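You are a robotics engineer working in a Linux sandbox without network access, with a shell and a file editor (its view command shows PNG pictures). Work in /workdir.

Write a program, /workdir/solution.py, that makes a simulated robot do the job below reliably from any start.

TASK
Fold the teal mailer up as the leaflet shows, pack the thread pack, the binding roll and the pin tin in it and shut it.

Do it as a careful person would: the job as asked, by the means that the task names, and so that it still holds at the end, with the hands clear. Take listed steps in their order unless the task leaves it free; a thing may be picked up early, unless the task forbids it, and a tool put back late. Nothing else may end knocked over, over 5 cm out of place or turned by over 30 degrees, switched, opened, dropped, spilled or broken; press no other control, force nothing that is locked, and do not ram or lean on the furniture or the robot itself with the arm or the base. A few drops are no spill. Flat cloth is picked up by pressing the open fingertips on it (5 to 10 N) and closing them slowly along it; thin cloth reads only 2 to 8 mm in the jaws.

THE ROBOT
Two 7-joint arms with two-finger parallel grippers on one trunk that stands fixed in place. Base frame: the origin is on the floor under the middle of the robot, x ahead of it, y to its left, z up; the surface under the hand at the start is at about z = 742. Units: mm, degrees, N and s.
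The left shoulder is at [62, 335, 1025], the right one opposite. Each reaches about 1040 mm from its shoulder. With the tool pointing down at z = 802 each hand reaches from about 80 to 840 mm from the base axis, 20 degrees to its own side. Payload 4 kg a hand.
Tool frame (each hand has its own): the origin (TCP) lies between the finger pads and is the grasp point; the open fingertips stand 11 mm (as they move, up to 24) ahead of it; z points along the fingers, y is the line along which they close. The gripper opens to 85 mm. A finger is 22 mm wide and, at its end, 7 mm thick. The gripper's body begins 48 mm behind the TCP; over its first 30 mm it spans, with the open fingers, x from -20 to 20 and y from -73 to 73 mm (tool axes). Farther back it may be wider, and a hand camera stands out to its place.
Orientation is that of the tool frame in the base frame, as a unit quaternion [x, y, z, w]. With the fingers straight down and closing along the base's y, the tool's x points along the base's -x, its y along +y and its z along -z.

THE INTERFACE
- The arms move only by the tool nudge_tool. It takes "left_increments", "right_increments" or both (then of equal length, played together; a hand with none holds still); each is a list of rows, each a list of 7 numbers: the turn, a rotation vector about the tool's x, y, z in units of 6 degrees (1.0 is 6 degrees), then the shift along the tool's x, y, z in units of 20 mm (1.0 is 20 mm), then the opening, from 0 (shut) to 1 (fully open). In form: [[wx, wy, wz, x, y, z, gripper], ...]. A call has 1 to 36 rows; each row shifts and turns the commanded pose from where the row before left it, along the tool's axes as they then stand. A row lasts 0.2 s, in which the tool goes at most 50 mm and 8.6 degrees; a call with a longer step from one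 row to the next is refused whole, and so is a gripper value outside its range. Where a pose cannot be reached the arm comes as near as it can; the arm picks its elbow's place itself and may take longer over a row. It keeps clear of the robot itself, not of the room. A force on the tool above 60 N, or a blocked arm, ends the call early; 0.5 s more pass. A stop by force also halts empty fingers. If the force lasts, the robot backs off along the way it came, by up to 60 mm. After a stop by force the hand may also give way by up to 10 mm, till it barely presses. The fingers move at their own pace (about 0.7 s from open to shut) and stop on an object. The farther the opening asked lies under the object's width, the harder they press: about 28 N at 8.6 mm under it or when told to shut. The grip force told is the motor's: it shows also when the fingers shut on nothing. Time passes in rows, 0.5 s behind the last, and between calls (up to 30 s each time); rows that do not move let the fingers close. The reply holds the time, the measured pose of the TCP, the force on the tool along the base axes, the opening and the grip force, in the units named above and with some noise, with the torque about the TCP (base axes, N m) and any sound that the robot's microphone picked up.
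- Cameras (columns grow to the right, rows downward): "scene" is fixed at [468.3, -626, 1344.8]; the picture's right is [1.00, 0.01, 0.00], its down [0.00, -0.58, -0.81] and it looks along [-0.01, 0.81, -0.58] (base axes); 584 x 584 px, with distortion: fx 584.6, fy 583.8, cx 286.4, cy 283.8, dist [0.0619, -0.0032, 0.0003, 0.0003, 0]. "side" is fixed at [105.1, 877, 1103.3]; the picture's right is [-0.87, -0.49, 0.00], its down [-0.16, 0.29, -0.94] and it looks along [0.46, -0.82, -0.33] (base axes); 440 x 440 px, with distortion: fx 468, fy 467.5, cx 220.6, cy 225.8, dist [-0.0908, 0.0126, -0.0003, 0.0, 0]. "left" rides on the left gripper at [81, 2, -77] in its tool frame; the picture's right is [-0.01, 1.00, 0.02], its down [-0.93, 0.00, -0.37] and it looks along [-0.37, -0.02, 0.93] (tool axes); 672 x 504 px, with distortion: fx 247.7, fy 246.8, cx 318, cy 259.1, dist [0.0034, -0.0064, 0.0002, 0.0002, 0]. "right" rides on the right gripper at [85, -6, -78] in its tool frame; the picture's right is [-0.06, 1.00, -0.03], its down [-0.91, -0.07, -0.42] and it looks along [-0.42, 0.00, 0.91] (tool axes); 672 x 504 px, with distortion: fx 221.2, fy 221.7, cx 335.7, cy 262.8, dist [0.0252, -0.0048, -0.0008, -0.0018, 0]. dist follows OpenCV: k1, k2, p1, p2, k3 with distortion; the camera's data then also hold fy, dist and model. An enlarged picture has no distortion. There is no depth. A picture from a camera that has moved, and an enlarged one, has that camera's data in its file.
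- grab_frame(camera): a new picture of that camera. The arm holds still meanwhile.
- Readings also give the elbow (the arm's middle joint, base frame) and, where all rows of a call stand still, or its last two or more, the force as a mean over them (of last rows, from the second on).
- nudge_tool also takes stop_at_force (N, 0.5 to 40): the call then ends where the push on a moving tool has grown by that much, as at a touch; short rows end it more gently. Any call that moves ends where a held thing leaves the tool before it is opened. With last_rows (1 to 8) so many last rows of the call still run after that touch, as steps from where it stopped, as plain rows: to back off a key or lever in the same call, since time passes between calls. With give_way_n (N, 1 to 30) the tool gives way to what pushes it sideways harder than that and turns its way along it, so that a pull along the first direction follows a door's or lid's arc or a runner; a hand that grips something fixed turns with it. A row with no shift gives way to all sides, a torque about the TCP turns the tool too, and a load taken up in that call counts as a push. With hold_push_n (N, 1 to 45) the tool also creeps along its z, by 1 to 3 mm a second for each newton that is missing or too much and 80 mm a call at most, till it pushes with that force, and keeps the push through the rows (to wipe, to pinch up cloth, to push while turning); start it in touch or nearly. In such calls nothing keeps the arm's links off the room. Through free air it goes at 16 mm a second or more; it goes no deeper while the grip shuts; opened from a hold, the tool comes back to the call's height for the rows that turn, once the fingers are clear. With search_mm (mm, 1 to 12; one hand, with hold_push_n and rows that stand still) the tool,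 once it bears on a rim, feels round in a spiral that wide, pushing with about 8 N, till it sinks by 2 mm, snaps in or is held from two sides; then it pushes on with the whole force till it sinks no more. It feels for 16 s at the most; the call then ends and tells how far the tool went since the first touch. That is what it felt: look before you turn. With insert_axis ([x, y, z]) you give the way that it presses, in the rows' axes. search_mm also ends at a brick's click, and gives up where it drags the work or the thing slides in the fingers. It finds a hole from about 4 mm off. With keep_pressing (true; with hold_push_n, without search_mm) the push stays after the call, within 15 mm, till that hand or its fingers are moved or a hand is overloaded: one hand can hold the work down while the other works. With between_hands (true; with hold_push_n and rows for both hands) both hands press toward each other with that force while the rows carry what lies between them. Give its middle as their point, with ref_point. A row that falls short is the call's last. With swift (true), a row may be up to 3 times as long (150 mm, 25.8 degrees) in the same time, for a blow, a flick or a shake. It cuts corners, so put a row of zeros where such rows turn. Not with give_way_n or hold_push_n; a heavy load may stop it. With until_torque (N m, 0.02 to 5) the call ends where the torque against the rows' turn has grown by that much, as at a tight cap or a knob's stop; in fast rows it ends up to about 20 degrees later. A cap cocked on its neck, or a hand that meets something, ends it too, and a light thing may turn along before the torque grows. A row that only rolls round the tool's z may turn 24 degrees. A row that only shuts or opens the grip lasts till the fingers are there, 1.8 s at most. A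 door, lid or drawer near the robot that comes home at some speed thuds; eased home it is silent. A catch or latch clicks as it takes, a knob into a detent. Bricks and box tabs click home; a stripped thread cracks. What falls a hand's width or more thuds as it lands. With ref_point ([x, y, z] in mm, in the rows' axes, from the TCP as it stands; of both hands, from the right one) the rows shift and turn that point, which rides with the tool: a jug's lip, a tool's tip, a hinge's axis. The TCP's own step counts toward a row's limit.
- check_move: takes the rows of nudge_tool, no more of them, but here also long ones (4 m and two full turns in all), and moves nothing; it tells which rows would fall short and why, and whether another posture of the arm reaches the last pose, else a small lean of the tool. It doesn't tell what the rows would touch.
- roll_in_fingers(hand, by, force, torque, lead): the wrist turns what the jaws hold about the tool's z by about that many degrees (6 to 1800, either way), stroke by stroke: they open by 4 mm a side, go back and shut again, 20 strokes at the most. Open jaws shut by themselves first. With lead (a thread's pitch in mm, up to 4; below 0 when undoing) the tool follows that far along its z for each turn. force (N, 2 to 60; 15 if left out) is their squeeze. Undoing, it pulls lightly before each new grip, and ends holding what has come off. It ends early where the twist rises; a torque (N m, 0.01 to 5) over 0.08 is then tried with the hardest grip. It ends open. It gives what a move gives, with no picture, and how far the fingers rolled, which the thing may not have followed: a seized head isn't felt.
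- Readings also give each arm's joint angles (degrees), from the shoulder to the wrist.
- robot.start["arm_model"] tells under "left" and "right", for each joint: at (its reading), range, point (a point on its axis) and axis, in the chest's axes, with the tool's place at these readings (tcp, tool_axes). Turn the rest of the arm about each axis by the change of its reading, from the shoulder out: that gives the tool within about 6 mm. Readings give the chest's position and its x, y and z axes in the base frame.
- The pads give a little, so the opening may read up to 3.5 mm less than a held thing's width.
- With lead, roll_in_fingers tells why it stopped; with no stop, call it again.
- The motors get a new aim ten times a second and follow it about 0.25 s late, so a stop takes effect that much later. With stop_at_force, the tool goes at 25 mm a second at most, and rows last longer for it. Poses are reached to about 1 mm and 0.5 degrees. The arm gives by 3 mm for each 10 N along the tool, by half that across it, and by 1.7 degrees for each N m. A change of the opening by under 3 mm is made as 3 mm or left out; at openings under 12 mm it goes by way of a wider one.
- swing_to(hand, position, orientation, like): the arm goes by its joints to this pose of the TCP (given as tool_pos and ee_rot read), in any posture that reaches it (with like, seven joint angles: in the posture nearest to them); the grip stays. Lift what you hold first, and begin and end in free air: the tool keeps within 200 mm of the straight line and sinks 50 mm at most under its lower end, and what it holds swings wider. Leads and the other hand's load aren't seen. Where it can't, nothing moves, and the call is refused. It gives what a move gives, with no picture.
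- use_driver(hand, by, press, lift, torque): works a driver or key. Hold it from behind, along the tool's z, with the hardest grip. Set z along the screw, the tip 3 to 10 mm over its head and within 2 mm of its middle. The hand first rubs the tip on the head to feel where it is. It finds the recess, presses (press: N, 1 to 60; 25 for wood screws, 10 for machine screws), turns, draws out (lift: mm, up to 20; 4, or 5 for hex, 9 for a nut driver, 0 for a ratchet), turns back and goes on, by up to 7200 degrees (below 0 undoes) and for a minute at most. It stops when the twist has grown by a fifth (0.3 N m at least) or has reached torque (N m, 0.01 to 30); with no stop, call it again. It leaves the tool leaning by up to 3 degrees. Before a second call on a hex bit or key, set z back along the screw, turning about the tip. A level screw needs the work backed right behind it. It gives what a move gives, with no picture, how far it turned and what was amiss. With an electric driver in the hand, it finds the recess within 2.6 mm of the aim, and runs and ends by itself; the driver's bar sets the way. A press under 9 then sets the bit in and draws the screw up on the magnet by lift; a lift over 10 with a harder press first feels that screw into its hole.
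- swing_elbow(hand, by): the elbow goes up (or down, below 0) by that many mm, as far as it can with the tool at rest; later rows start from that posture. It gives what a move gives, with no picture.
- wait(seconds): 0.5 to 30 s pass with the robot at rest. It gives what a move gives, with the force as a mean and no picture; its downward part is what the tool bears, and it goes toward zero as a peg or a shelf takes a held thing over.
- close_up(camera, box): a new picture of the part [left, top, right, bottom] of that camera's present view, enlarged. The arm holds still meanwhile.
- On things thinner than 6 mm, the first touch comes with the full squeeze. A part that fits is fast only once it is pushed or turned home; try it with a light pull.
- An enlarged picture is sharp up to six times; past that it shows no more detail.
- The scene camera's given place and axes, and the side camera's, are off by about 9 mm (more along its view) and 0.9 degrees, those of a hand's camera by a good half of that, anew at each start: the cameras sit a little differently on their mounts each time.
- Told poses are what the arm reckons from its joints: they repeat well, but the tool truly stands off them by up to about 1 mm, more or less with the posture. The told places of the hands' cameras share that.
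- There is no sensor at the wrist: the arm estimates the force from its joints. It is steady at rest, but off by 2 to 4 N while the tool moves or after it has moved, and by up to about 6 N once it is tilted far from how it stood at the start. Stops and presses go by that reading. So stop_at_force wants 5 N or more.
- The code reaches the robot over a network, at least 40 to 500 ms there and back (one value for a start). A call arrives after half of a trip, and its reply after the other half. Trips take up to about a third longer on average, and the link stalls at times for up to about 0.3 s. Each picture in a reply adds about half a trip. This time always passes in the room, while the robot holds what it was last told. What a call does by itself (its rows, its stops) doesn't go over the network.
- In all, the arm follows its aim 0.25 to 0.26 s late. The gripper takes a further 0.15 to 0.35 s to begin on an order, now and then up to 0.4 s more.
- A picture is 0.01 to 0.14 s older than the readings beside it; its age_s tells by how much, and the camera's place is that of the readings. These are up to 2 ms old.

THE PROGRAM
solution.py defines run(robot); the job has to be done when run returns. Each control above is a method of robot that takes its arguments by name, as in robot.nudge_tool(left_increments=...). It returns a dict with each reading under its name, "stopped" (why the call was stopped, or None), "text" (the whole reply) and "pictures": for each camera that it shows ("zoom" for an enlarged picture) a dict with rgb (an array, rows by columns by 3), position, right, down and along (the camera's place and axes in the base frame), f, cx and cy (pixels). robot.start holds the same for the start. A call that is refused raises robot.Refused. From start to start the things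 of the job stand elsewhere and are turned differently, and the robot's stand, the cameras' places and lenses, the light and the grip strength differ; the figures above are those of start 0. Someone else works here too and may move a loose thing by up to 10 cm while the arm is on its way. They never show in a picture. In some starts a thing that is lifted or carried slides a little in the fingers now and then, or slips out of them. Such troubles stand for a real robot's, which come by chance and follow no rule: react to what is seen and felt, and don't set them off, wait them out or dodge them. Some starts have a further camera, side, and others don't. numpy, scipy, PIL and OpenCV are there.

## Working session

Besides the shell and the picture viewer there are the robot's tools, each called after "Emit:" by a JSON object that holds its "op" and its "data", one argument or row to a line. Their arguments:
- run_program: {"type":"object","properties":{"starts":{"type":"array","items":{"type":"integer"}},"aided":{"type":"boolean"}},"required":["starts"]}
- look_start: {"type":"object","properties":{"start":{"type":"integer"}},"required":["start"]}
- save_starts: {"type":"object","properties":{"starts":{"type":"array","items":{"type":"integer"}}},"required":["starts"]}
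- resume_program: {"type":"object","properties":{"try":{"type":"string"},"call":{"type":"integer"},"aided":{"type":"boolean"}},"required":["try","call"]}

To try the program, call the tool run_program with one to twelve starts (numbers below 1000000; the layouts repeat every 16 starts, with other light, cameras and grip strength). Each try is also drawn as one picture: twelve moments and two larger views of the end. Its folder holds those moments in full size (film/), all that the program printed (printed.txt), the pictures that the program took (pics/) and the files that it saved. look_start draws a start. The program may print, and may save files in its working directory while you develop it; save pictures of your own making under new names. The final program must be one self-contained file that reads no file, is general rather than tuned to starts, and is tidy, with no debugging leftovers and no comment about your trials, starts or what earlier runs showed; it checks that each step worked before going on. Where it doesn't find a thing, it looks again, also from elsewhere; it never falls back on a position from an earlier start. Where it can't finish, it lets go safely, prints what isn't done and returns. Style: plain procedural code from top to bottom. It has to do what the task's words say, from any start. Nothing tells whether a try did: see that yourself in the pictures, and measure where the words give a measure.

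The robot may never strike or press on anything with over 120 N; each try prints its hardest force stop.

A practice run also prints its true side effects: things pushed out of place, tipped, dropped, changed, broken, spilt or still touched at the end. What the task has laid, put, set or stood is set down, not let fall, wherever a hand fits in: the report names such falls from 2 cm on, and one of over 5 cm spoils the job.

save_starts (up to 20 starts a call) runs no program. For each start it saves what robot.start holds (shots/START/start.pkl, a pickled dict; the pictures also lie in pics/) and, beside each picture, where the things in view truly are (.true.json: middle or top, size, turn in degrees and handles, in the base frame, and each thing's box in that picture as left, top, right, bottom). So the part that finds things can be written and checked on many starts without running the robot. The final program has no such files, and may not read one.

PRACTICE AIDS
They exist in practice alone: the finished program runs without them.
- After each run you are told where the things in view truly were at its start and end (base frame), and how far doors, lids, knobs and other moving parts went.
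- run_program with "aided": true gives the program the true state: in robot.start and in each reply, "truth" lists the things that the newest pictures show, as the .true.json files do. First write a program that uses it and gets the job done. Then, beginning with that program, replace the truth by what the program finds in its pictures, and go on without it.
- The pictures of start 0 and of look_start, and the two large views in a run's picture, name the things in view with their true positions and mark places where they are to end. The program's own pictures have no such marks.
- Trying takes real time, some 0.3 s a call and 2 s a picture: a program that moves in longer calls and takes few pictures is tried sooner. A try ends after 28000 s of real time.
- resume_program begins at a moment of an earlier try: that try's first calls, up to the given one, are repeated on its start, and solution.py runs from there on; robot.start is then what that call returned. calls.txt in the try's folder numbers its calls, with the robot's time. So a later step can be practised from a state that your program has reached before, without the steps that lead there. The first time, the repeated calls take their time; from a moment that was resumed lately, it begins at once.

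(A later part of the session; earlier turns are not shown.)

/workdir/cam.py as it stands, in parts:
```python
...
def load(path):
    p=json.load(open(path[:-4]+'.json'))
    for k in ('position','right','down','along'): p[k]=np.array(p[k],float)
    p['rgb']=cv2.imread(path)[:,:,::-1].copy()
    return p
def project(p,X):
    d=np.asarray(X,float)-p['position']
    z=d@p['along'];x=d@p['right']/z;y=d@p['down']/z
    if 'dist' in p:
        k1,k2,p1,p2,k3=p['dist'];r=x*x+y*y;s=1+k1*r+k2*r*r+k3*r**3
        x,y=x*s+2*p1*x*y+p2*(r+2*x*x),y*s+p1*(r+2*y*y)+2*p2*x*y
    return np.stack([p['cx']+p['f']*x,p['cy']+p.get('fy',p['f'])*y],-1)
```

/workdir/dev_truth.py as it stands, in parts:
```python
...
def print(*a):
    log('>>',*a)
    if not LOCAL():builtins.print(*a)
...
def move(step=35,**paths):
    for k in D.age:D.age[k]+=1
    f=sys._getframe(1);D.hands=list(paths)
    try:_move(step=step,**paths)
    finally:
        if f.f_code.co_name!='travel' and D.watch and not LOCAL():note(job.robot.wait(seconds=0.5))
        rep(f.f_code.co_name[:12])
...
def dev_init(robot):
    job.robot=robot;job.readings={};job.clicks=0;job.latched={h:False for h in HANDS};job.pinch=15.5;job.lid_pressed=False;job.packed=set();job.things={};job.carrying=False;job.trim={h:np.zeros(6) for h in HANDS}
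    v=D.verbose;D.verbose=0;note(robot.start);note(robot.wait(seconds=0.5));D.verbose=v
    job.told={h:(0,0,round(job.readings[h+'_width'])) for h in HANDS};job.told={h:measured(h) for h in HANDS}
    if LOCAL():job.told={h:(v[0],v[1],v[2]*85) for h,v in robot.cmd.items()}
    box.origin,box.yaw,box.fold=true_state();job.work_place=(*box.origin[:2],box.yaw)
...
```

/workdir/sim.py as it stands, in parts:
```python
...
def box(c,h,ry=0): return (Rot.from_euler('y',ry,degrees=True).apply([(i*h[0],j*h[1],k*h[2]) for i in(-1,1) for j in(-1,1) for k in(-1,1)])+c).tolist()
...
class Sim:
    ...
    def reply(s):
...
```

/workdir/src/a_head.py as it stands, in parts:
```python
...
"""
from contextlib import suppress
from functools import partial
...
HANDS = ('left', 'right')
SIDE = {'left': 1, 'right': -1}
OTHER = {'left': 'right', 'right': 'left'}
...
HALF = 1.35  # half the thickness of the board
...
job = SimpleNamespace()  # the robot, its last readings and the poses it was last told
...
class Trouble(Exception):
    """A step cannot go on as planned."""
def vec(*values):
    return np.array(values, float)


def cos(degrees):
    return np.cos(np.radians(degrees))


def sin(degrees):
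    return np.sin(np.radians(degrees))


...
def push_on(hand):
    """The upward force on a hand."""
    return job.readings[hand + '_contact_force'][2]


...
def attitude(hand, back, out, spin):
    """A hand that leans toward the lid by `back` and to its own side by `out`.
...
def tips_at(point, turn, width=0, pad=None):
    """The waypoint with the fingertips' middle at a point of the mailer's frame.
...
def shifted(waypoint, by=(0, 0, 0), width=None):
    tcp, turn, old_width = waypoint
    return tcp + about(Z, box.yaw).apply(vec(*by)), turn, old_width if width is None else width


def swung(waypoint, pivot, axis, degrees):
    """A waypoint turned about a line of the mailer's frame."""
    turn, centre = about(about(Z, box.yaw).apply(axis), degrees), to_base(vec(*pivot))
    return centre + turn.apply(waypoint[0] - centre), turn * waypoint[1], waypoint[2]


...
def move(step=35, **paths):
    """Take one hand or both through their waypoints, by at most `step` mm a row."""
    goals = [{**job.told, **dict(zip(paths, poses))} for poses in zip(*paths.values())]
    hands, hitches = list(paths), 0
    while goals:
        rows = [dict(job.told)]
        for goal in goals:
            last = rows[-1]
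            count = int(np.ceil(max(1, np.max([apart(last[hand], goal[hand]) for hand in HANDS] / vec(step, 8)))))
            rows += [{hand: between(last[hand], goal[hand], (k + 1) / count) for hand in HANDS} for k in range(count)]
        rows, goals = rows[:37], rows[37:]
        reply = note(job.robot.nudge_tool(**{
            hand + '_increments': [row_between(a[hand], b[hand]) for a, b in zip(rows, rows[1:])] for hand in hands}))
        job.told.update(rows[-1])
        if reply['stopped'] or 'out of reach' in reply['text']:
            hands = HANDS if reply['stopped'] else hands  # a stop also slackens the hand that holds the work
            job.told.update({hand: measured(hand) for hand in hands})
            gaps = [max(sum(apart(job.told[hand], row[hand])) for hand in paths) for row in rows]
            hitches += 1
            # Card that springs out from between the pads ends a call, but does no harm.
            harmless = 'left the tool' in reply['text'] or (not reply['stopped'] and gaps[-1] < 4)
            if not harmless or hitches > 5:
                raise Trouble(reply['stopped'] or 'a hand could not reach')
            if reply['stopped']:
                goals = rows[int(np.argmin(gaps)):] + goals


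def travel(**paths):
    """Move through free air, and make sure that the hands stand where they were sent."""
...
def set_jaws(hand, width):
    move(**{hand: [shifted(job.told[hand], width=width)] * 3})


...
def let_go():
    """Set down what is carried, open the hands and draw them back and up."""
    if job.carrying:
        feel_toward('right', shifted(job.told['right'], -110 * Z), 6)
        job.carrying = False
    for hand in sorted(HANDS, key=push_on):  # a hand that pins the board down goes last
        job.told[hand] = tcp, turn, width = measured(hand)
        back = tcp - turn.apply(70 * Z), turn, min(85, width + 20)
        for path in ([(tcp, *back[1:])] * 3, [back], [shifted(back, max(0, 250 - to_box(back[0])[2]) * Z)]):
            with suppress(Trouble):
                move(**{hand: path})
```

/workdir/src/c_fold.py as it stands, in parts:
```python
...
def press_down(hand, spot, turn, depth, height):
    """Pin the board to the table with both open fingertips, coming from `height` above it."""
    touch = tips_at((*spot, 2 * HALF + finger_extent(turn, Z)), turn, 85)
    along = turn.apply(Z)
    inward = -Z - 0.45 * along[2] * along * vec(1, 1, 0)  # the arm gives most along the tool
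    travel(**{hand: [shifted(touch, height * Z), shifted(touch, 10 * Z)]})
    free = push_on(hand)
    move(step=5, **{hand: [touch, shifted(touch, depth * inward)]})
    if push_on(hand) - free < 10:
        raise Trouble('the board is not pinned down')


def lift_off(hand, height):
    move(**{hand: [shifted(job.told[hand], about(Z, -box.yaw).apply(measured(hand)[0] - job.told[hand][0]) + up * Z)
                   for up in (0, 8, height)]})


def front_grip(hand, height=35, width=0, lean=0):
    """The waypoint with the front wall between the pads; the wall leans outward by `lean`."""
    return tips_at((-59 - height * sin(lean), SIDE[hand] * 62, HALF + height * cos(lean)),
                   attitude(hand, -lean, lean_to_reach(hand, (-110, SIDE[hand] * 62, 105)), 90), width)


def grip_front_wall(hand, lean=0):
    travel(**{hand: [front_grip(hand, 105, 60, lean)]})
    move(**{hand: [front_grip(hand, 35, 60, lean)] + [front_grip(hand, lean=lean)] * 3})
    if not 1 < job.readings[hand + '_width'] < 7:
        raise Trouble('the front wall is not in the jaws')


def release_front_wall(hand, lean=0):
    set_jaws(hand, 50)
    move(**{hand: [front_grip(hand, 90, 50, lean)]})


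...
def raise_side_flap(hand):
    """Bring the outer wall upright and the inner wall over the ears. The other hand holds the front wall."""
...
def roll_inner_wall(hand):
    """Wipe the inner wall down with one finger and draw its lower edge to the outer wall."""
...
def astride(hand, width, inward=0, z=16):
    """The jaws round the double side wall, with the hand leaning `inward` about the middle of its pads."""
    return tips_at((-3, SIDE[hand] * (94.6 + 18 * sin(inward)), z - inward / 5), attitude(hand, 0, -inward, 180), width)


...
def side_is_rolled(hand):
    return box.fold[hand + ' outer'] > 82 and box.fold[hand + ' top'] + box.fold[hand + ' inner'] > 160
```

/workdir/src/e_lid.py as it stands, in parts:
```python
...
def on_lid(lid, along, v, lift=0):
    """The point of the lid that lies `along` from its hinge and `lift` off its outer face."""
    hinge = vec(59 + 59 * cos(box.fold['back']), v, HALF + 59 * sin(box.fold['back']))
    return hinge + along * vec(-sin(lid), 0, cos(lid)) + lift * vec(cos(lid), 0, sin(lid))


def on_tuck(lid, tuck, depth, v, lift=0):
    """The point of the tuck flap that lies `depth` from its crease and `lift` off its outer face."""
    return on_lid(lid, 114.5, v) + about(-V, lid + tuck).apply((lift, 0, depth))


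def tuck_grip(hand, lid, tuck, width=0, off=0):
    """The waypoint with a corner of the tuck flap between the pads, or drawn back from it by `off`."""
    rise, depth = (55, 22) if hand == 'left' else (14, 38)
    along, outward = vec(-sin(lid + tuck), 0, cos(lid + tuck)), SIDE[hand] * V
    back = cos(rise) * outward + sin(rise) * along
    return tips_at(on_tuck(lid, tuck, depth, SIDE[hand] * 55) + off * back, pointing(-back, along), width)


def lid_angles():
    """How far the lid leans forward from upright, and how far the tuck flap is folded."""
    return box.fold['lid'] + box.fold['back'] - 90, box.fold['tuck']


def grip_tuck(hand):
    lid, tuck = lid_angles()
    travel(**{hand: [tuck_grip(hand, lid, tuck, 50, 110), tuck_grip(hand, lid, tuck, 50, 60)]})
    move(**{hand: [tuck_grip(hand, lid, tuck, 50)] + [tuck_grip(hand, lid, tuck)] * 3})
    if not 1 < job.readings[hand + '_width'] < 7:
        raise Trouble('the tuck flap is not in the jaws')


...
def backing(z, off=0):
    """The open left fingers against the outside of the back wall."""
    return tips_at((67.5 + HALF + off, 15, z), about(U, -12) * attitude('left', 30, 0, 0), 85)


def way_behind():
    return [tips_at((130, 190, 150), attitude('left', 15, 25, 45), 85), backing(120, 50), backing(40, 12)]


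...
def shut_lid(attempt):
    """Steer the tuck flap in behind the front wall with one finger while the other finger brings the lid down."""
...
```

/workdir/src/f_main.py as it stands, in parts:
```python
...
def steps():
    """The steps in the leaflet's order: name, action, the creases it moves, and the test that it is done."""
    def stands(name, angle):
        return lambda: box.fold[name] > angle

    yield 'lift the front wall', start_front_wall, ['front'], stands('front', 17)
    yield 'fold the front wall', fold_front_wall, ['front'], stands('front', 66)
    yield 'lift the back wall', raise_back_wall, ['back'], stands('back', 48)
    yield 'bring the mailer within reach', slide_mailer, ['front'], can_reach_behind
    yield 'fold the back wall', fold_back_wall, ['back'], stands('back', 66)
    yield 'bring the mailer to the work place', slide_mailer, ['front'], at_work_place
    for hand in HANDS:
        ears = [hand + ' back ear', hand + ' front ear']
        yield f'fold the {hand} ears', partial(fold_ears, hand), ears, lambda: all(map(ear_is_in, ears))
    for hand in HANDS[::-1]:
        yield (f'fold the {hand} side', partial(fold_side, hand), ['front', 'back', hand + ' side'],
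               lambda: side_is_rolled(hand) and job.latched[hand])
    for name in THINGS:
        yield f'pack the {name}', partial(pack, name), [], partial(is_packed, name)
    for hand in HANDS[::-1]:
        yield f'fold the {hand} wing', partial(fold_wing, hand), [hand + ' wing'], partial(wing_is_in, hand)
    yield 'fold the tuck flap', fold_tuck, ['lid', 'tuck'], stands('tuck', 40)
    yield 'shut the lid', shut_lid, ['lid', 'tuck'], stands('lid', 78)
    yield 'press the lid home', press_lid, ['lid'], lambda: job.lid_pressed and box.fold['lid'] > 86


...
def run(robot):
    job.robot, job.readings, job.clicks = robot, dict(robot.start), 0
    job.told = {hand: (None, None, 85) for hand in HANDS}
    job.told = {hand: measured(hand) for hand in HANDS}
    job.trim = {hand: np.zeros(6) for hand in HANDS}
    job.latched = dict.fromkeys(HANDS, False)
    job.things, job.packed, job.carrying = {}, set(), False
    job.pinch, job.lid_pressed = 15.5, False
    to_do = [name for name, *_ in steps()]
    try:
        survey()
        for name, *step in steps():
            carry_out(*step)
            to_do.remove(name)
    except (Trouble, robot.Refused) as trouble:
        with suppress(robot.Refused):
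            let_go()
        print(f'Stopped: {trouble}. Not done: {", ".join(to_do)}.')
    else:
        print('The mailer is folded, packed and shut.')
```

```bash
cd /workdir && ls runs | tail -12; cat x1.py; for d in runs/03[34]_*; do echo "#### $d"; find $d -name log.txt | xargs cat | cut -c1-210 | head -44; done
```

```text
031_start29
031_start32
031_start46
031_start53
031_start56
032_start19
033_start19
034_start19
035_start27
035_start38
035_start53
035_start62
def P(tag,h='right'):
    note(job.robot.wait(seconds=0.5));R=job.readings;o,y,f=true_state();t,i=f[h+' top'],f[h+' inner']
    log(f"{tag}: o{f[h+' outer']:.1f} t{t:.1f} sum{t+i:.1f} F{f['front']:.0f} B{f['back']:.0f} w{R[h+'_width']:.1f} f{about(Z,-box.yaw).apply(R[h+'_contact_force']).round().astype(int)} hold{push_on(OTHER[h]):.0f} dv{to_box(o)[1]:.1f} tilt{D.T['teal mailer'].get('tilt',0):.0f}")
def pre(robot,h='right'):
    global rep
    use_truth();dev_init(robot);rep=lambda *a:None
    grip_front_wall(OTHER[h]);locate();raise_side_flap(h);square_walls(OTHER[h]);P('sq')
    move(**{h:[inner_pad(h,66,z,0,44) for z in (52,45,35)]+[inner_pad(h,66,25,0,38),inner_pad(h,67,16,0,34)]});P('in')
    move(**{h:[inner_pad(h,100-w,z,o,w) for w,z,o in((30,13,0),(27,12,0),(24,12,1),(21,12,2),(18,12,4))]});P(18)
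def X(robot):
    h='right';pre(robot)
    move(right=[inner_pad(h,85,12.5,4,15)]*2);P(15)
    move(right=[inner_pad(h,89.5,14,0,10.5)]*2);P(10.5)
    G=lambda z,o,w:tips_at((-3,-94.6-18*sin(-o),z),attitude(h,0,o,180),w)
    move(right=[G(16,0,0)]*3);P('shut')
    for o in(-5,-10,-15,-20):move(right=[G(16,o,0)]);P(o)
    move(right=[G(16,-20,30)]*3);P('open')
    move(right=[G(16,0,34)]*2);P('open')
def zoom(cam,p,r):
    q=job.robot.grab_frame(camera=cam)['pictures'][cam];d=to_base(vec(*p))-q['position'];z=d@q['along'];x=q['cx']+q['f']*(d@q['right'])/z;y=q['cy']+q['f']*(d@q['down'])/z;k=q['f']*r/z
    job.robot.close_up(camera=cam,box=[int(max(0,x-k)),int(max(0,y-k*.75)),int(min(x+k,q['rgb'].shape[1])),int(min(y+k*.75,q['rgb'].shape[0]))])
def X2(robot):
    global rep
    h='right';use_truth();dev_init(robot);rep=lambda *a:None
    grip_front_wall(OTHER[h]);locate();raise_side_flap(h);release_front_wall('left')
    E=lambda u,z,w:tips_at((u,96,z),attitude('left',0,2,90),w)
    T=lambda:to_box(measured('left')[0]+measured('left')[1].apply(Z*tips_ahead(job.readings['left_width']))).round(1)
    travel(left=[E(8,88,85)]);move(left=[E(8,69,85),E(8,55,85)]);P(f'{T()}')
    for u,z,w in((6,52,70),(4,49,55),(2,47,45),(1,47,38),(0,47,32),(0,47,26),(0,41,26),(0,35,26),(0,30,26)):
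        move(left=[E(u,z,w)]*2);P(f'{u,z,w} {T()}')
    zoom('right',(0,95,45),70)
#### runs/033_start19
   ! ['stopped in row 6 (left hand): the held thing left the tool; the commanded pose is now the measured one']
sq: o90.4 t58.1 sum84.0 F90 B85 w44.1 f[ 2 -1  2] hold6 dv2.0 tilt0
in: o89.8 t96.2 sum151.3 F90 B85 w34.4 f[0 0 1] hold6 dv2.0 tilt0
18: o89.1 t77.0 sum169.9 F90 B85 w18.1 f[2 2 2] hold6 dv0.8 tilt0
15: o89.2 t75.1 sum171.1 F91 B85 w17.3 f[1 3 1] hold6 dv0.8 tilt0
10.5: o89.9 t69.4 sum178.4 F91 B86 w10.8 f[1 0 0] hold7 dv-0.2 tilt0
shut: o90.0 t70.4 sum180.1 F91 B86 w9.1 f[ 1 -3 -2] hold7 dv0.8 tilt0
-5: o90.4 t72.3 sum180.1 F91 B86 w9.7 f[ 0 -3  2] hold6 dv0.8 tilt2
   ! ['heard: click, click']
-10: o90.4 t79.5 sum180.4 F91 B86 w12.0 f[ 0 -3  7] hold5 dv1.8 tilt3
-15: o90.4 t81.3 sum180.4 F91 B86 w15.2 f[ 0 -3  7] hold4 dv1.8 tilt3
-20: o90.4 t83.2 sum180.4 F91 B86 w18.8 f[ 1 -4  8] hold4 dv2.7 tilt3
open: o89.6 t82.8 sum179.2 F91 B87 w29.6 f[3 0 0] hold5 dv2.7 tilt1
open: o89.6 t82.8 sum179.2 F91 B87 w32.9 f[ 2 -1 -1] hold5 dv2.7 tilt1
#### runs/034_start19
[11.2 95.3 61. ]: o91.8 t47.5 sum78.8 F81 B64 w44.5 f[ 1 -1  3] hold14 dv1.8 tilt0
(6, 52, 70) [ 6.9 95.2 56.5]: o91.2 t51.9 sum82.5 F85 B79 w44.1 f[2 0 1] hold10 dv1.8 tilt0
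   ! ['stopped in row 2 (left hand): the held thing left the tool; the commanded pose is now the measured one']
(4, 49, 55) [ 5.4 95.6 53.2]: o90.4 t55.2 sum84.2 F87 B85 w44.1 f[2 0 1] hold12 dv1.8 tilt0
(2, 47, 45) [ 3.5 95.5 49. ]: o90.4 t55.6 sum84.4 F92 B88 w44.1 f[1 0 1] hold9 dv1.8 tilt0
(1, 47, 38) [ 1.5 95.8 47.6]: o90.4 t55.8 sum84.4 F92 B87 w44.1 f[1 0 1] hold5 dv2.7 tilt0
(0, 47, 32) [ 0.1 95.5 46.8]: o90.4 t56.3 sum84.4 F91 B85 w44.1 f[1 0 1] hold5 dv2.7 tilt0
(0, 47, 26) [-0.6 96.2 47.1]: o90.4 t56.5 sum84.4 F88 B84 w44.1 f[1 0 1] hold3 dv2.7 tilt0
(0, 41, 26) [ 0.6 95.9 43. ]: o90.4 t56.5 sum84.2 F92 B87 w44.1 f[1 0 1] hold10 dv2.7 tilt0
(0, 35, 26) [ 0.8 95.9 40.4]: o90.4 t56.6 sum84.1 F92 B91 w44.1 f[2 1 1] hold17 dv2.7 tilt0
(0, 30, 26) [ 1.2 95.7 38.8]: o90.4 t56.6 sum84.0 F92 B91 w44.1 f[2 1 1] hold26 dv2.7 tilt0
```

```bash
cd /workdir && ls runs/034_start19/pics runs/035_start62 | head -80; cat cam.py; python3 -c "
import pickle,glob
for f in sorted(glob.glob('runs/035_start62/**/rec*.pkl',recursive=True)):
    r=pickle.load(open(f,'rb'));print(f.split('/')[-1],r['fn'],r['args'] if r['fn']!='thing' else r['args'][0],r['stage'],len(r['views']))
r=pickle.load(open(sorted(glob.glob('runs/035_start62/**/rec*.pkl',recursive=True))[1],'rb'))
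print({k:(v if k!='png' else len(v)) for k,v in r['views'][0]['pic'].items()})
for k,v in r['T'].items():
    if 'ear' in k or 'top' in k or k=='teal mailer':print(v)
"
```

```text
runs/034_start19/pics:
241_right.json
241_right.png
242_zoom.json
242_zoom.png

runs/035_start62:
calls.txt
film
film.png
joints.txt
log.txt
pics
printed.txt
rec01.pkl
rec02.pkl
rec03.pkl
rec04.pkl
rec05.pkl
rec06.pkl
rec07.pkl
rec08.pkl
rec09.pkl
rec10.pkl
rec11.pkl
rec12.pkl
rec13.pkl
rec14.pkl
rec15.pkl
rec16.pkl
rec17.pkl
rec18.pkl
rec19.pkl
rec20.pkl
rec21.pkl
rec22.pkl
rec23.pkl
rec24.pkl
rec25.pkl
rec26.pkl
rec27.pkl
rec28.pkl
rec29.pkl
rec30.pkl
rec31.pkl
rec32.pkl
rec33.pkl
rec34.pkl
rec35.pkl
rec36.pkl
rec37.pkl
rec38.pkl
rec39.pkl
rec40.pkl
rec41.pkl
rec42.pkl
rec43.pkl
rec44.pkl
rec45.pkl
rec46.pkl
rec47.pkl
rec48.pkl
rec49.pkl
rec50.pkl
rec51.pkl
rec52.pkl
rec53.pkl
rec54.pkl
rec55.pkl
solution.py
import json,cv2,numpy as np
def load(path):
    p=json.load(open(path[:-4]+'.json'))
    for k in ('position','right','down','along'): p[k]=np.array(p[k],float)
    p['rgb']=cv2.imread(path)[:,:,::-1].copy()
    return p
def project(p,X):
    d=np.asarray(X,float)-p['position']
    z=d@p['along'];x=d@p['right']/z;y=d@p['down']/z
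    if 'dist' in p:
        k1,k2,p1,p2,k3=p['dist'];r=x*x+y*y;s=1+k1*r+k2*r*r+k3*r**3
        x,y=x*s+2*p1*x*y+p2*(r+2*x*x),y*s+p1*(r+2*y*y)+2*p2*x*y
    return np.stack([p['cx']+p['f']*x,p['cy']+p.get('fy',p['f'])*y],-1)
rec01.pkl find_blank ()  2
rec02.pkl calibrate ()  8
rec03.pkl thing binding roll  1
rec04.pkl thing pin tin  1
rec05.pkl thing thread pack  1
rec06.pkl locate ()  2
rec07.pkl locate () start_front_wall 2
rec08.pkl locate ('front',) start_front_wall 2
rec09.pkl locate () fold_front_wall 2
rec10.pkl locate ('front',) fold_front_wall 2
rec11.pkl locate ('front', 'back') raise_back_wall 2
rec12.pkl locate ('back',) raise_back_wall 2
rec13.pkl locate () fold_back_wall 2
rec14.pkl locate ('back',) fold_back_wall 2
rec15.pkl locate ('front',) slide_mailer 2
rec16.pkl locate ('front',) slide_mailer 2
rec17.pkl locate ('front',) fold_ears left 2
rec18.pkl locate ('left back ear', 'left front ear') fold_ears left 2
rec19.pkl locate ('front',) fold_ears right 2
rec20.pkl locate ('right back ear', 'right front ear') fold_ears right 2
rec21.pkl locate ('front',) fold_side right 2
rec22.pkl locate ('front', 'back', 'right side') fold_side right 2
rec23.pkl locate ('front',) fold_side left 2
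rec24.pkl locate ('front', 'back', 'left side') fold_side left 2
rec25.pkl thing thread pack pack thread pack 1
rec26.pkl thing thread pack pack thread pack 2
rec27.pkl still ('thread pack',) pack thread pack 1
rec28.pkl thing thread pack pack thread pack 2
rec29.pkl locate () pack thread pack 2
rec30.pkl thing pin tin pack pin tin 1
rec31.pkl thing pin tin pack pin tin 2
rec32.pkl still ('pin tin',) pack pin tin 1
rec33.pkl thing thread pack pack pin tin 2
rec34.pkl locate () pack pin tin 2
rec35.pkl thing binding roll pack binding roll 1
rec36.pkl thing binding roll pack binding roll 2
rec37.pkl still ('binding roll',) pack binding roll 1
rec38.pkl thing thread pack pack binding roll 2
rec39.pkl locate () pack binding roll 2
rec40.pkl locate ('lid', 'tuck') fold_wing right 2
rec41.pkl locate ('right wing',) fold_wing right 2
rec42.pkl locate ('lid', 'tuck') fold_wing right 2
rec43.pkl locate ('right wing',) fold_wing right 2
rec44.pkl locate ('lid', 'tuck') fold_wing left 2
rec45.pkl locate ('left wing',) fold_wing left 2
rec46.pkl locate () fold_tuck 2
rec47.pkl locate ('lid', 'tuck') fold_tuck 2
rec48.pkl locate () shut_lid 2
rec49.pkl locate ('lid', 'tuck') shut_lid 2
rec50.pkl locate () shut_lid 2
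rec51.pkl locate ('lid', 'tuck') shut_lid 2
rec52.pkl locate () shut_lid 2
rec53.pkl locate ('lid', 'tuck') shut_lid 2
rec54.pkl locate () shut_lid 2
rec55.pkl locate ('lid', 'tuck') shut_lid 2
{'position': array([493.2, 215. , 974.2]), 'right': array([-0.0424, -0.9916,  0.1219]), 'down': array([-0.9258,  0.0848,  0.3683]), 'along': array([-0.3756, -0.0972, -0.9217]), 'f': 229.7, 'cx': 337.4, 'cy': 246.4, 'fy': 228.4, 'dist': array([ 0.0189,  0.0107, -0.0002,  0.0003,  0.    ]), 'model': 'radial', 'age_s': 0.036, 'png': 372399}
{'name': 'teal mailer', 'centre': [429.0, 46.0, 751.0], 'size': [196.0, 118.0, 3.0], 'yaw': -58.0, 'tilt': 0, 'foot_top_z': [749.0, 752.0]}
{'name': 'teal mailer right wall top', 'centre': [514.0, -91.0, 751.0], 'moves': 'turns', 'axis': [-0.85, -0.53, 0.0], 'pivot': [512.0, -88.0, 751.0], 'now': 0.0, 'shut_open': [90.0, 0.0]}
{'name': 'teal mailer right front ear', 'centre': [419.0, -103.0, 751.0], 'handles': [[433.0, -119.0, 751.0]], 'moves': 'turns', 'axis': [-0.85, -0.53, 0.0], 'pivot': [403.0, -82.0, 751.0], 'now': -0.0, 'shut_open': [90.0, 0.0]}
{'name': 'teal mailer left back ear', 'centre': [439.0, 195.0, 751.0], 'handles': [[424.0, 210.0, 751.0]], 'moves': 'turns', 'axis': [0.85, 0.53, 0.0], 'pivot': [454.0, 174.0, 751.0], 'now': 0.0, 'shut_open': [90.0, 0.0]}
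{'name': 'teal mailer left wall top', 'centre': [344.0, 182.0, 751.0], 'moves': 'turns', 'axis': [0.85, 0.53, 0.0], 'pivot': [346.0, 179.0, 751.0], 'now': 0.0, 'shut_open': [90.0, 0.0]}
{'name': 'teal mailer right back ear', 'centre': [567.0, -11.0, 751.0], 'handles': [[574.0, -31.0, 751.0]], 'moves': 'turns', 'axis': [-0.85, -0.53, 0.0], 'pivot': [555.0, 12.0, 751.0], 'now': 0.0, 'shut_open': [90.0, 0.0]}
{'name': 'teal mailer left front ear', 'centre': [291.0, 103.0, 751.0], 'handles': [[283.0, 122.0, 751.0]], 'moves': 'turns', 'axis': [0.85, 0.53, 0.0], 'pivot': [303.0, 79.0, 751.0], 'now': -0.0, 'shut_open': [90.0, 0.0]}
```

```bash
cd /workdir
cat > rect.py <<'E'
import pickle,glob,cv2,numpy as np,sys
from cam import project
from scipy.spatial.transform import Rotation as R
tiles=[]
for run in ('035_start62','035_start27'):
    r=pickle.load(open(f'runs/{run}/rec02.pkl','rb'))
    o,yaw,f=r['state']
    for vi,(su,sv) in ((0,(1,1)),(4,(-1,1)),(5,(-1,-1))):
        p=dict(r['views'][vi]['pic']);im=cv2.imdecode(p['png'],1)[:,:,::-1]
        a,h=np.meshgrid(np.arange(-5,65,1/6),np.arange(65,-5,-1/6))
        X=np.stack([su*(59+h),sv*(94.6+a),a*0+2.7],-1).reshape(-1,3)
        q=project(p,o+R.from_euler('z',yaw,degrees=True).apply(X)).reshape(*a.shape,2).astype(np.float32)
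        t=cv2.remap(np.ascontiguousarray(im),q[...,0],q[...,1],cv2.INTER_CUBIC)
        for g in range(0,61,10):
            for k in range(0,61,10):cv2.circle(t,((g+5)*6,(65-k)*6),1,(0,0,255),-1)
        tiles.append(t)
cv2.imwrite('pics/a.jpg',np.vstack([np.hstack(tiles[:3]),np.hstack(tiles[3:])]))
E
python3 rect.py
```

```text
(no output)
```

View /workdir/pics/a.jpg

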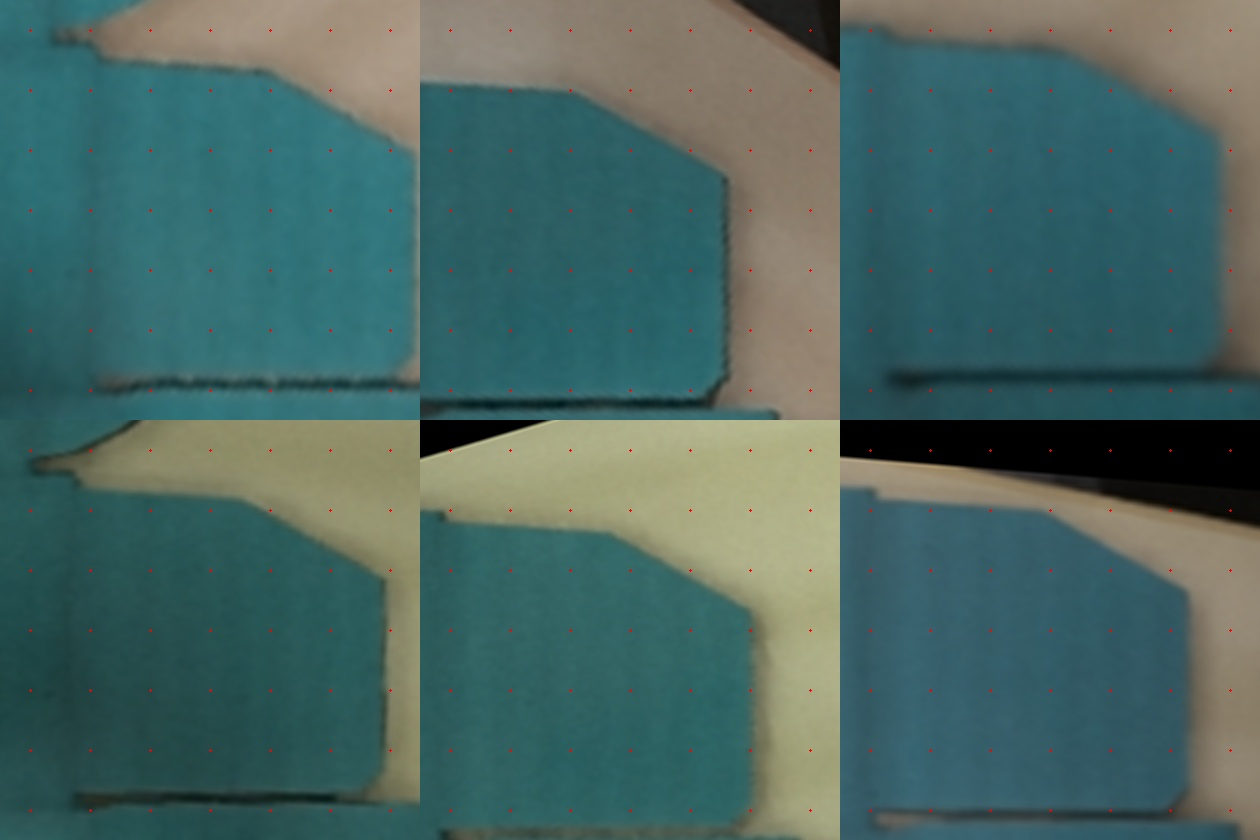

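View /workdir/runs/034_start19/pics/242_zoom.png

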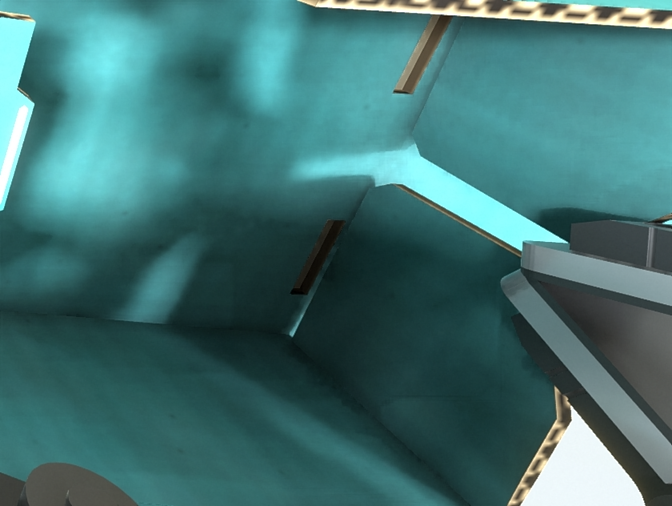

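```bash
cd /workdir && cp -r src src_035 && python3 - <<'E'
import re
def sub(path,a,b):
    s=open(path).read();assert s.count(a)==1,(path,a,s.count(a));open(path,'w').write(s.replace(a,b))
def subfn(path,name,new):
    s=open(path).read();m=re.search(r'^def '+name+r'\(.*?(?=^def |^# ---|\Z)',s,re.S|re.M);assert m,name
    open(path,'w').write(s[:m.start()]+(new.strip('\n')+'\n\n\n' if new else '')+s[m.end():])
open('ed.py','w').write('''import re
def sub(path,a,b):
    path='/workdir/src/'+path+'.py';s=open(path).read();assert s.count(a)==1,(path,a,s.count(a));open(path,'w').write(s.replace(a,b))
def subfn(path,name,new):
    path='/workdir/src/'+path+'.py';s=open(path).read();m=re.search(r'^def '+name+r'\\(.*?(?=^def |^# ---|^[A-Z_]+ = |\\Z)',s,re.S|re.M);assert m,name
    open(path,'w').write(s[:m.start()]+(new.strip('\\n')+'\\n\\n\\n' if new else '')+s[m.end():])
''')
from ed import *
sub('a_head','from contextlib import suppress','import re\nfrom contextlib import suppress')
sub('a_head',"""            harmless = 'left the tool' in reply['text'] or (not reply['stopped'] and gaps[-1] < 4)
            if not harmless or hitches > 5:
""","""            short = np.array(re.findall(r'short by ([\\d.]+) mm and ([\\d.]+)', reply['text']), float)
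            harmless = 'left the tool' in reply['text'] or (not reply['stopped'] and (short < 4.5).all())
            if not harmless or hitches > 5:
""")
sub('a_head',"""    for hand in sorted(HANDS, key=push_on):  # a hand that pins the board down goes last
""","""    for hand in (OTHER[job.holder], job.holder):
""")
sub('c_fold',"""    free = push_on(hand)
    move(step=5,""","""    free, job.holder = push_on(hand), hand
    move(step=5,""")
sub('c_fold',"""def front_grip(""",'''def pinch_board(hand, waypoint, opening, what):
    """Bring the open jaws round a single panel and shut them on it."""
    job.holder = hand
    move(**{hand: [shifted(waypoint, width=opening)] + [shifted(waypoint, width=0)] * 3})
    if not 1 < job.readings[hand + '_width'] < 7:
        raise Trouble(f'the {what} is not in the jaws')


def front_grip(''')
sub('c_fold',"""    move(**{hand: [front_grip(hand, 35, 60, lean)] + [front_grip(hand, lean=lean)] * 3})
    if not 1 < job.readings[hand + '_width'] < 7:
        raise Trouble('the front wall is not in the jaws')
""","""    pinch_board(hand, front_grip(hand, lean=lean), 60, 'front wall')
""")
sub('e_lid',"""    move(**{hand: [tuck_grip(hand, lid, tuck, 50)] + [tuck_grip(hand, lid, tuck)] * 3})
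    if not 1 < job.readings[hand + '_width'] < 7:
        raise Trouble('the tuck flap is not in the jaws')
""","""    pinch_board(hand, tuck_grip(hand, lid, tuck), 50, 'tuck flap')
""")
subfn('c_fold','square_walls','''
def ear_grip(hand, lean, width=0):
    """The waypoint with the back ear between the pads; the back wall leans outward by `lean`."""
    return swung(tips_at((19, SIDE[hand] * 94.6, 14), attitude(hand, -11, 0, 178), width), (59, 0, HALF), V, lean)


def square_back_wall(hand):
    """Change grip from the front wall to the back ear, and draw the back wall upright by it."""
    lean = 90 - box.fold['back']
    release_front_wall(hand)
    travel(**{hand: [shifted(ear_grip(hand, lean, 28), (-10, 0, 50))]})
    pinch_board(hand, ear_grip(hand, lean), 28, 'back ear')
    move(**{hand: [ear_grip(hand, a) for a in np.linspace(lean, 1, 6)]})
''')
subfn('c_fold','fold_side','''
def seat_tabs(hand, attempt):
    """Pinch the double wall and lean the shut jaws inward, so that the inner pad drags the tabs into their slots."""
    holder, clicks = OTHER[hand], job.clicks
    move(**{hand: [astride(hand, 0)] * 3})
    if not 6 < job.readings[hand + '_width'] < 13:
        raise Trouble('the inner wall does not close up')
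    set_jaws(holder, 30)
    lift_off(holder, 75)
    move(**{hand: [astride(hand, 0, inward) for inward in np.linspace(0, 16 + 2 * attempt, 6)]})
    if job.clicks == clicks:  # the front ear props the wall's top as long as the front wall leans out
        travel(**{holder: [front_grip(holder, 105, 60, 8)]})
        for push in range(24, 41, 2):
            move(**{holder: [shifted(front_grip(holder, 42, 60), (push, 0, 0))] if push > 24 else [front_grip(holder, 42, 60, 8)]})
            if job.clicks > clicks:
                break
        move(**{holder: [front_grip(holder, 42, 60), front_grip(holder, 90, 60)]})
    job.latched[hand] = job.clicks > clicks


def fold_side(hand, attempt):
    """Fold one side wall up, roll it over the ears and click its tabs home."""
    holder = OTHER[hand]
    grip_front_wall(holder)
    locate('front')
    if side_is_rolled(hand):
        travel(**{hand: [astride(hand, 36, z=90), astride(hand, 36)]})
    else:
        raise_side_flap(hand)
        if not side_is_rolled(holder):
            square_back_wall(holder)
        roll_inner_wall(hand)
    seat_tabs(hand, attempt)
    if not job.latched[hand]:
        move(**{hand: [astride(hand, 0)]})
        grip_front_wall(holder, lean=2)
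        job.latched[hand] = attempt > 1
        raise Trouble('the tabs did not click')
    set_jaws(hand, 36)
    travel(**{hand: [astride(hand, 36), astride(hand, 36, z=90)]})
''')
subfn('e_lid','shut_lid','''
def embrace(lid, tuck, width, slack=0):
    """The waypoint with the rear fingertip on the lid and the front pad `slack` off the tuck flap's edge."""
    overlap = 9
    slope = np.arccos((53 * sin(tuck) + HALF) / np.hypot(width - slack, overlap)) - np.arctan2(overlap, width - slack)
    turn = attitude('right', np.degrees(slope) - lid, 0, 90)
    return tips_at(on_tuck(lid, tuck, 53 + slack, -15) + turn.apply(overlap * Z), turn, width, pad=-U)


def shut_lid(attempt):
    """Curl the tuck flap with the front pad, and let it slide off that pad into the box as the rear finger brings the lid down."""
    travel(left=way_behind())
    move(left=[backing(40)])
    job.holder = 'left'
    locate()
    lid, tuck = lid_angles()
    rim = -59 - 59.5 * cos(box.fold['front']) + HALF
    turn = attitude('right', -18, 0, 90)

    def chute(lid, inside):
        tip, normal = vec(rim + inside, -15, 64.5), vec(cos(lid), 0, sin(lid))
        return tips_at(tip, turn, (on_lid(lid, 0, 0, HALF) - tip) @ normal / cos(lid - 18), pad=-U)

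    first = embrace(lid, tuck, 85, 5)
    above = first[0] - first[1].apply(40 * Z), *first[1:]
    travel(right=[shifted(above, (0, -150, 10)), above])
    move(step=12, right=[embrace(a, tuck, 85, 5) for a in np.linspace(lid, max(lid, 52), 4)]
         + [embrace(*pose) for pose in np.linspace((max(lid, 52), tuck, 83), (54, 98, 77), 6)])
    inside = 5 + 2 * attempt
    move(step=6, right=[chute(a, inside) for a in (56, 60, 64, 68, 72, 72)])
    move(step=6, right=[chute(74, -4), chute(78, -4), chute(82, -4), chute(82, -4)])
    lift_off('right', 110)
    move(left=way_behind()[::-1])
''')
sub('f_main',"stands('lid', 78)","stands('lid', 70)")
sub('f_main',"job.pinch, job.lid_pressed = 15.5, False","job.holder, job.pinch, job.lid_pressed = 'left', 15.5, False")
s=open('dev_truth.py').read().replace("job.pinch=15.5;","job.pinch=15.5;job.holder='left';");open('dev_truth.py','w').write(s)
E
cat loc2; ls states; grep -n "friction" sim.py | head; ./loc2 nJ 'do("right side")' 2>&1 | tail -30
```

```text
#!/usr/bin/env python3
# loc2 FROM 'code'
import sys,pickle,os,glob
from sim import Sim
for f in sorted(glob.glob('src/*.py'))+['dev_truth.py']:exec(compile(open(f).read(),f,'exec'))
use_truth()
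r=Sim(state=None if sys.argv[1]=='-' else pickle.load(open('states/'+sys.argv[1],'rb')),**{**dict(c=(430,220,742),yaw=11),**eval('dict('+os.environ.get('P','')+')')})
dev_init(r)
if sys.argv[1]=='-':take_posture()
def save(n):pickle.dump(r.state(),open('states/'+n,'wb'))
try:exec(sys.argv[2])
except Trouble as e:print('TROUBLE',e)
r.save()
B
C
D
E
F
H
H2
J
O
n5
nE
nH
nJ
54:            if n:x+=f'<joint name="{n}" axis="{ax[0]} {ax[1]} 0" stiffness="{k*L/0.3}" damping="{k*L*0.02}" armature="4e-5" frictionloss="{k*L*0.13}" solreffriction="0.004 1" solimpfriction=".9999 .9999 .001" range="{RANGE[0]} {RANGE[1] if "top" not in n and "inner" not in n else RANGE[2]}"/>'
55:            x+=f'<geom name="{nm}" type="mesh" mesh="{mesh(nm,[(u-piv[0],v-piv[1],z) for u,v in poly for z in(-T/2,T/2)])}" density="180" friction="{mu}" contype="1" conaffinity="7" rgba=".1 .55 .55 1"/>'
59:            g=lambda n,v,fr=0.6,m=0.02:f'<geom name="{h}_{n}" type="mesh" mesh="{mesh(h+n,v)}" mass="{m}" friction="{fr}" contype="{bit}" conaffinity="{6-bit}" rgba="{".9 .9 .9" if n in("wrist","vis") else ".35 .35 .35" if "pad" not in n else ".7 .4 .3"} 1"/>'
69:        ex=''.join(f'<pair geom1="{a} {b} ear" geom2="{g}" solref="0.004 1" solimp=".99 .995 .001" friction=".35 .35 0 0 0"/>' for a in('left','right') for b in('front','back') for g in('base',a+' outer wall'))
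73:                W+=f'<body name="item{i}" pos="{f3(q)}" euler="0 0 {np.radians(yaw)}"><freejoint/><geom name="item{i}" type="mesh" mesh="{mesh(f"item{i}",box((0,0,0),hs))}" mass="0.03" friction="0.5" conaffinity="7" rgba=".9 .7 .1 1"/></body>'
74:        s.m=m=mujoco.MjModel.from_xml_string(f'<mujoco><compiler angle="radian"/><option timestep="0.002" integrator="implicitfast" cone="elliptic" impratio="10"><flag multiccd="enable"/></option><default><geom solref="0.006 1" solimp=".98 .99 .001"/></default><asset>{"".join(assets)}</asset><worldbody><geom name="table" type="box" size="1 1 .05" pos=".4 0 {c[2]/1000-.05}" friction="0.3" conaffinity="7"/>{W}</worldbody><contact>{ex}</contact><equality>{eq}</equality><actuator>{act}</actuator></mujoco>')
travel t313 l[-74,62,105] f[0,0,0] w60 | y=223
   ! ['right front ear/right outer wall 14', 'right front ear/right inner wall 11', 'right back ear/right outer wall 14', 'right back ear/right inner wall 13', 'right outer wall/right_link-1 42', 'right outer wall/right_folb-1 16', 'right wall top/right_link-1 5']
seat_tabs t314 l[-71,62,73] f[-14,7,62] w60 | x=436
   ! ['right front ear/right outer wall 18', 'right front ear/right inner wall 20', 'right back ear/right outer wall 21', 'right back ear/right inner wall 22', 'right outer wall/right_link-1 35', 'right wall top/right_link-1 5', 'right back ear/right wall top 3']
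seat_tabs t315 l[-48,63,76] f[-34,10,68] w60 | ro=91 x=444 yaw=8
   ! ['right front ear/right outer wall 16', 'right front ear/right inner wall 15', 'right back ear/right outer wall 15', 'right back ear/right inner wall 17', 'right outer wall/right_link-1 32']
seat_tabs t316 l[-46,63,76] f[-34,10,67] w60 | ri=91 x=446
   ! ['right front ear/right outer wall 18', 'right front ear/right inner wall 16', 'right back ear/right outer wall 20', 'right back ear/right inner wall 17', 'right outer wall/right_link-1 37', 'right wall top/right_link-1 5']
seat_tabs t316 l[-44,63,76] f[-35,11,67] w60 | y=225
   ! ['right front ear/right outer wall 17', 'right front ear/right inner wall 17', 'right back ear/right outer wall 15', 'right back ear/right inner wall 19', 'right outer wall/right_link-1 36', 'right wall top/right_link-1 4']
seat_tabs t317 l[-42,63,76] f[-35,10,67] w60 | x=449
   ! ['right front ear/right outer wall 15', 'right front ear/right inner wall 16', 'right back ear/right outer wall 14', 'right back ear/right inner wall 17', 'right outer wall/right_link-1 46', 'right wall top/right_link-1 3']
seat_tabs t318 l[-41,63,76] f[-37,11,67] w60 |
   ! ['right front ear/right outer wall 17', 'right front ear/right inner wall 16', 'right back ear/right outer wall 17', 'right back ear/right inner wall 18', 'right outer wall/right_link-1 50', 'right wall top/right_link-1 4', 'right back ear/right wall top 3']
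seat_tabs t319 l[-39,63,76] f[-37,11,68] w60 |
   ! ['right front ear/right outer wall 17', 'right front ear/right inner wall 17', 'right back ear/right outer wall 17', 'right back ear/right inner wall 18', 'right outer wall/right_link-1 53', 'right wall top/right_link-1 3']
seat_tabs t319 l[-38,63,76] f[-38,11,67] w60 |
   ! ['right front ear/right outer wall 16', 'right front ear/right inner wall 17', 'right back ear/right outer wall 15', 'right back ear/right inner wall 19', 'right outer wall/right_link-1 39', 'right wall top/right_link-1 4']
seat_tabs t320 l[-36,64,76] f[-39,12,67] w60 |
   ! ['right front ear/right outer wall 17', 'right front ear/right inner wall 20', 'right back ear/right outer wall 16', 'right back ear/right inner wall 24', 'right outer wall/right_link-1 36', 'right wall top/right_link-1 3']
seat_tabs t321 l[-64,63,97] f[-13,3,11] w60 | x=437 y=223
   ! ['right front ear/right outer wall 11', 'right front ear/right inner wall 10', 'right back ear/right outer wall 12', 'right back ear/right inner wall 12', 'right outer wall/right_link-1 33']
fold_side t322 r[-3,-95,15] f[0,0,-1] w8 | x=427 yaw=10
   ! ['right back ear/right inner wall 5', 'right front ear/right inner wall 3']
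   ! ['right back ear/right inner wall 7', 'right front ear/right inner wall 4', 'right back ear/right wall top 3']
pinch_board t325 l[-61,62,36] f[-2,0,-1] w2 | x=430
>> Trying again: the tabs did not click
   ! ['right front ear/right inner wall 3', 'right back ear/right inner wall 4']
let_go t326 r[-3,-95,16] f[0,0,0] w20 | F=85 rt=89 ri=89 tilt=3
let_go t329 l[-60,62,36] f[0,0,0] w20 | tilt=0
```

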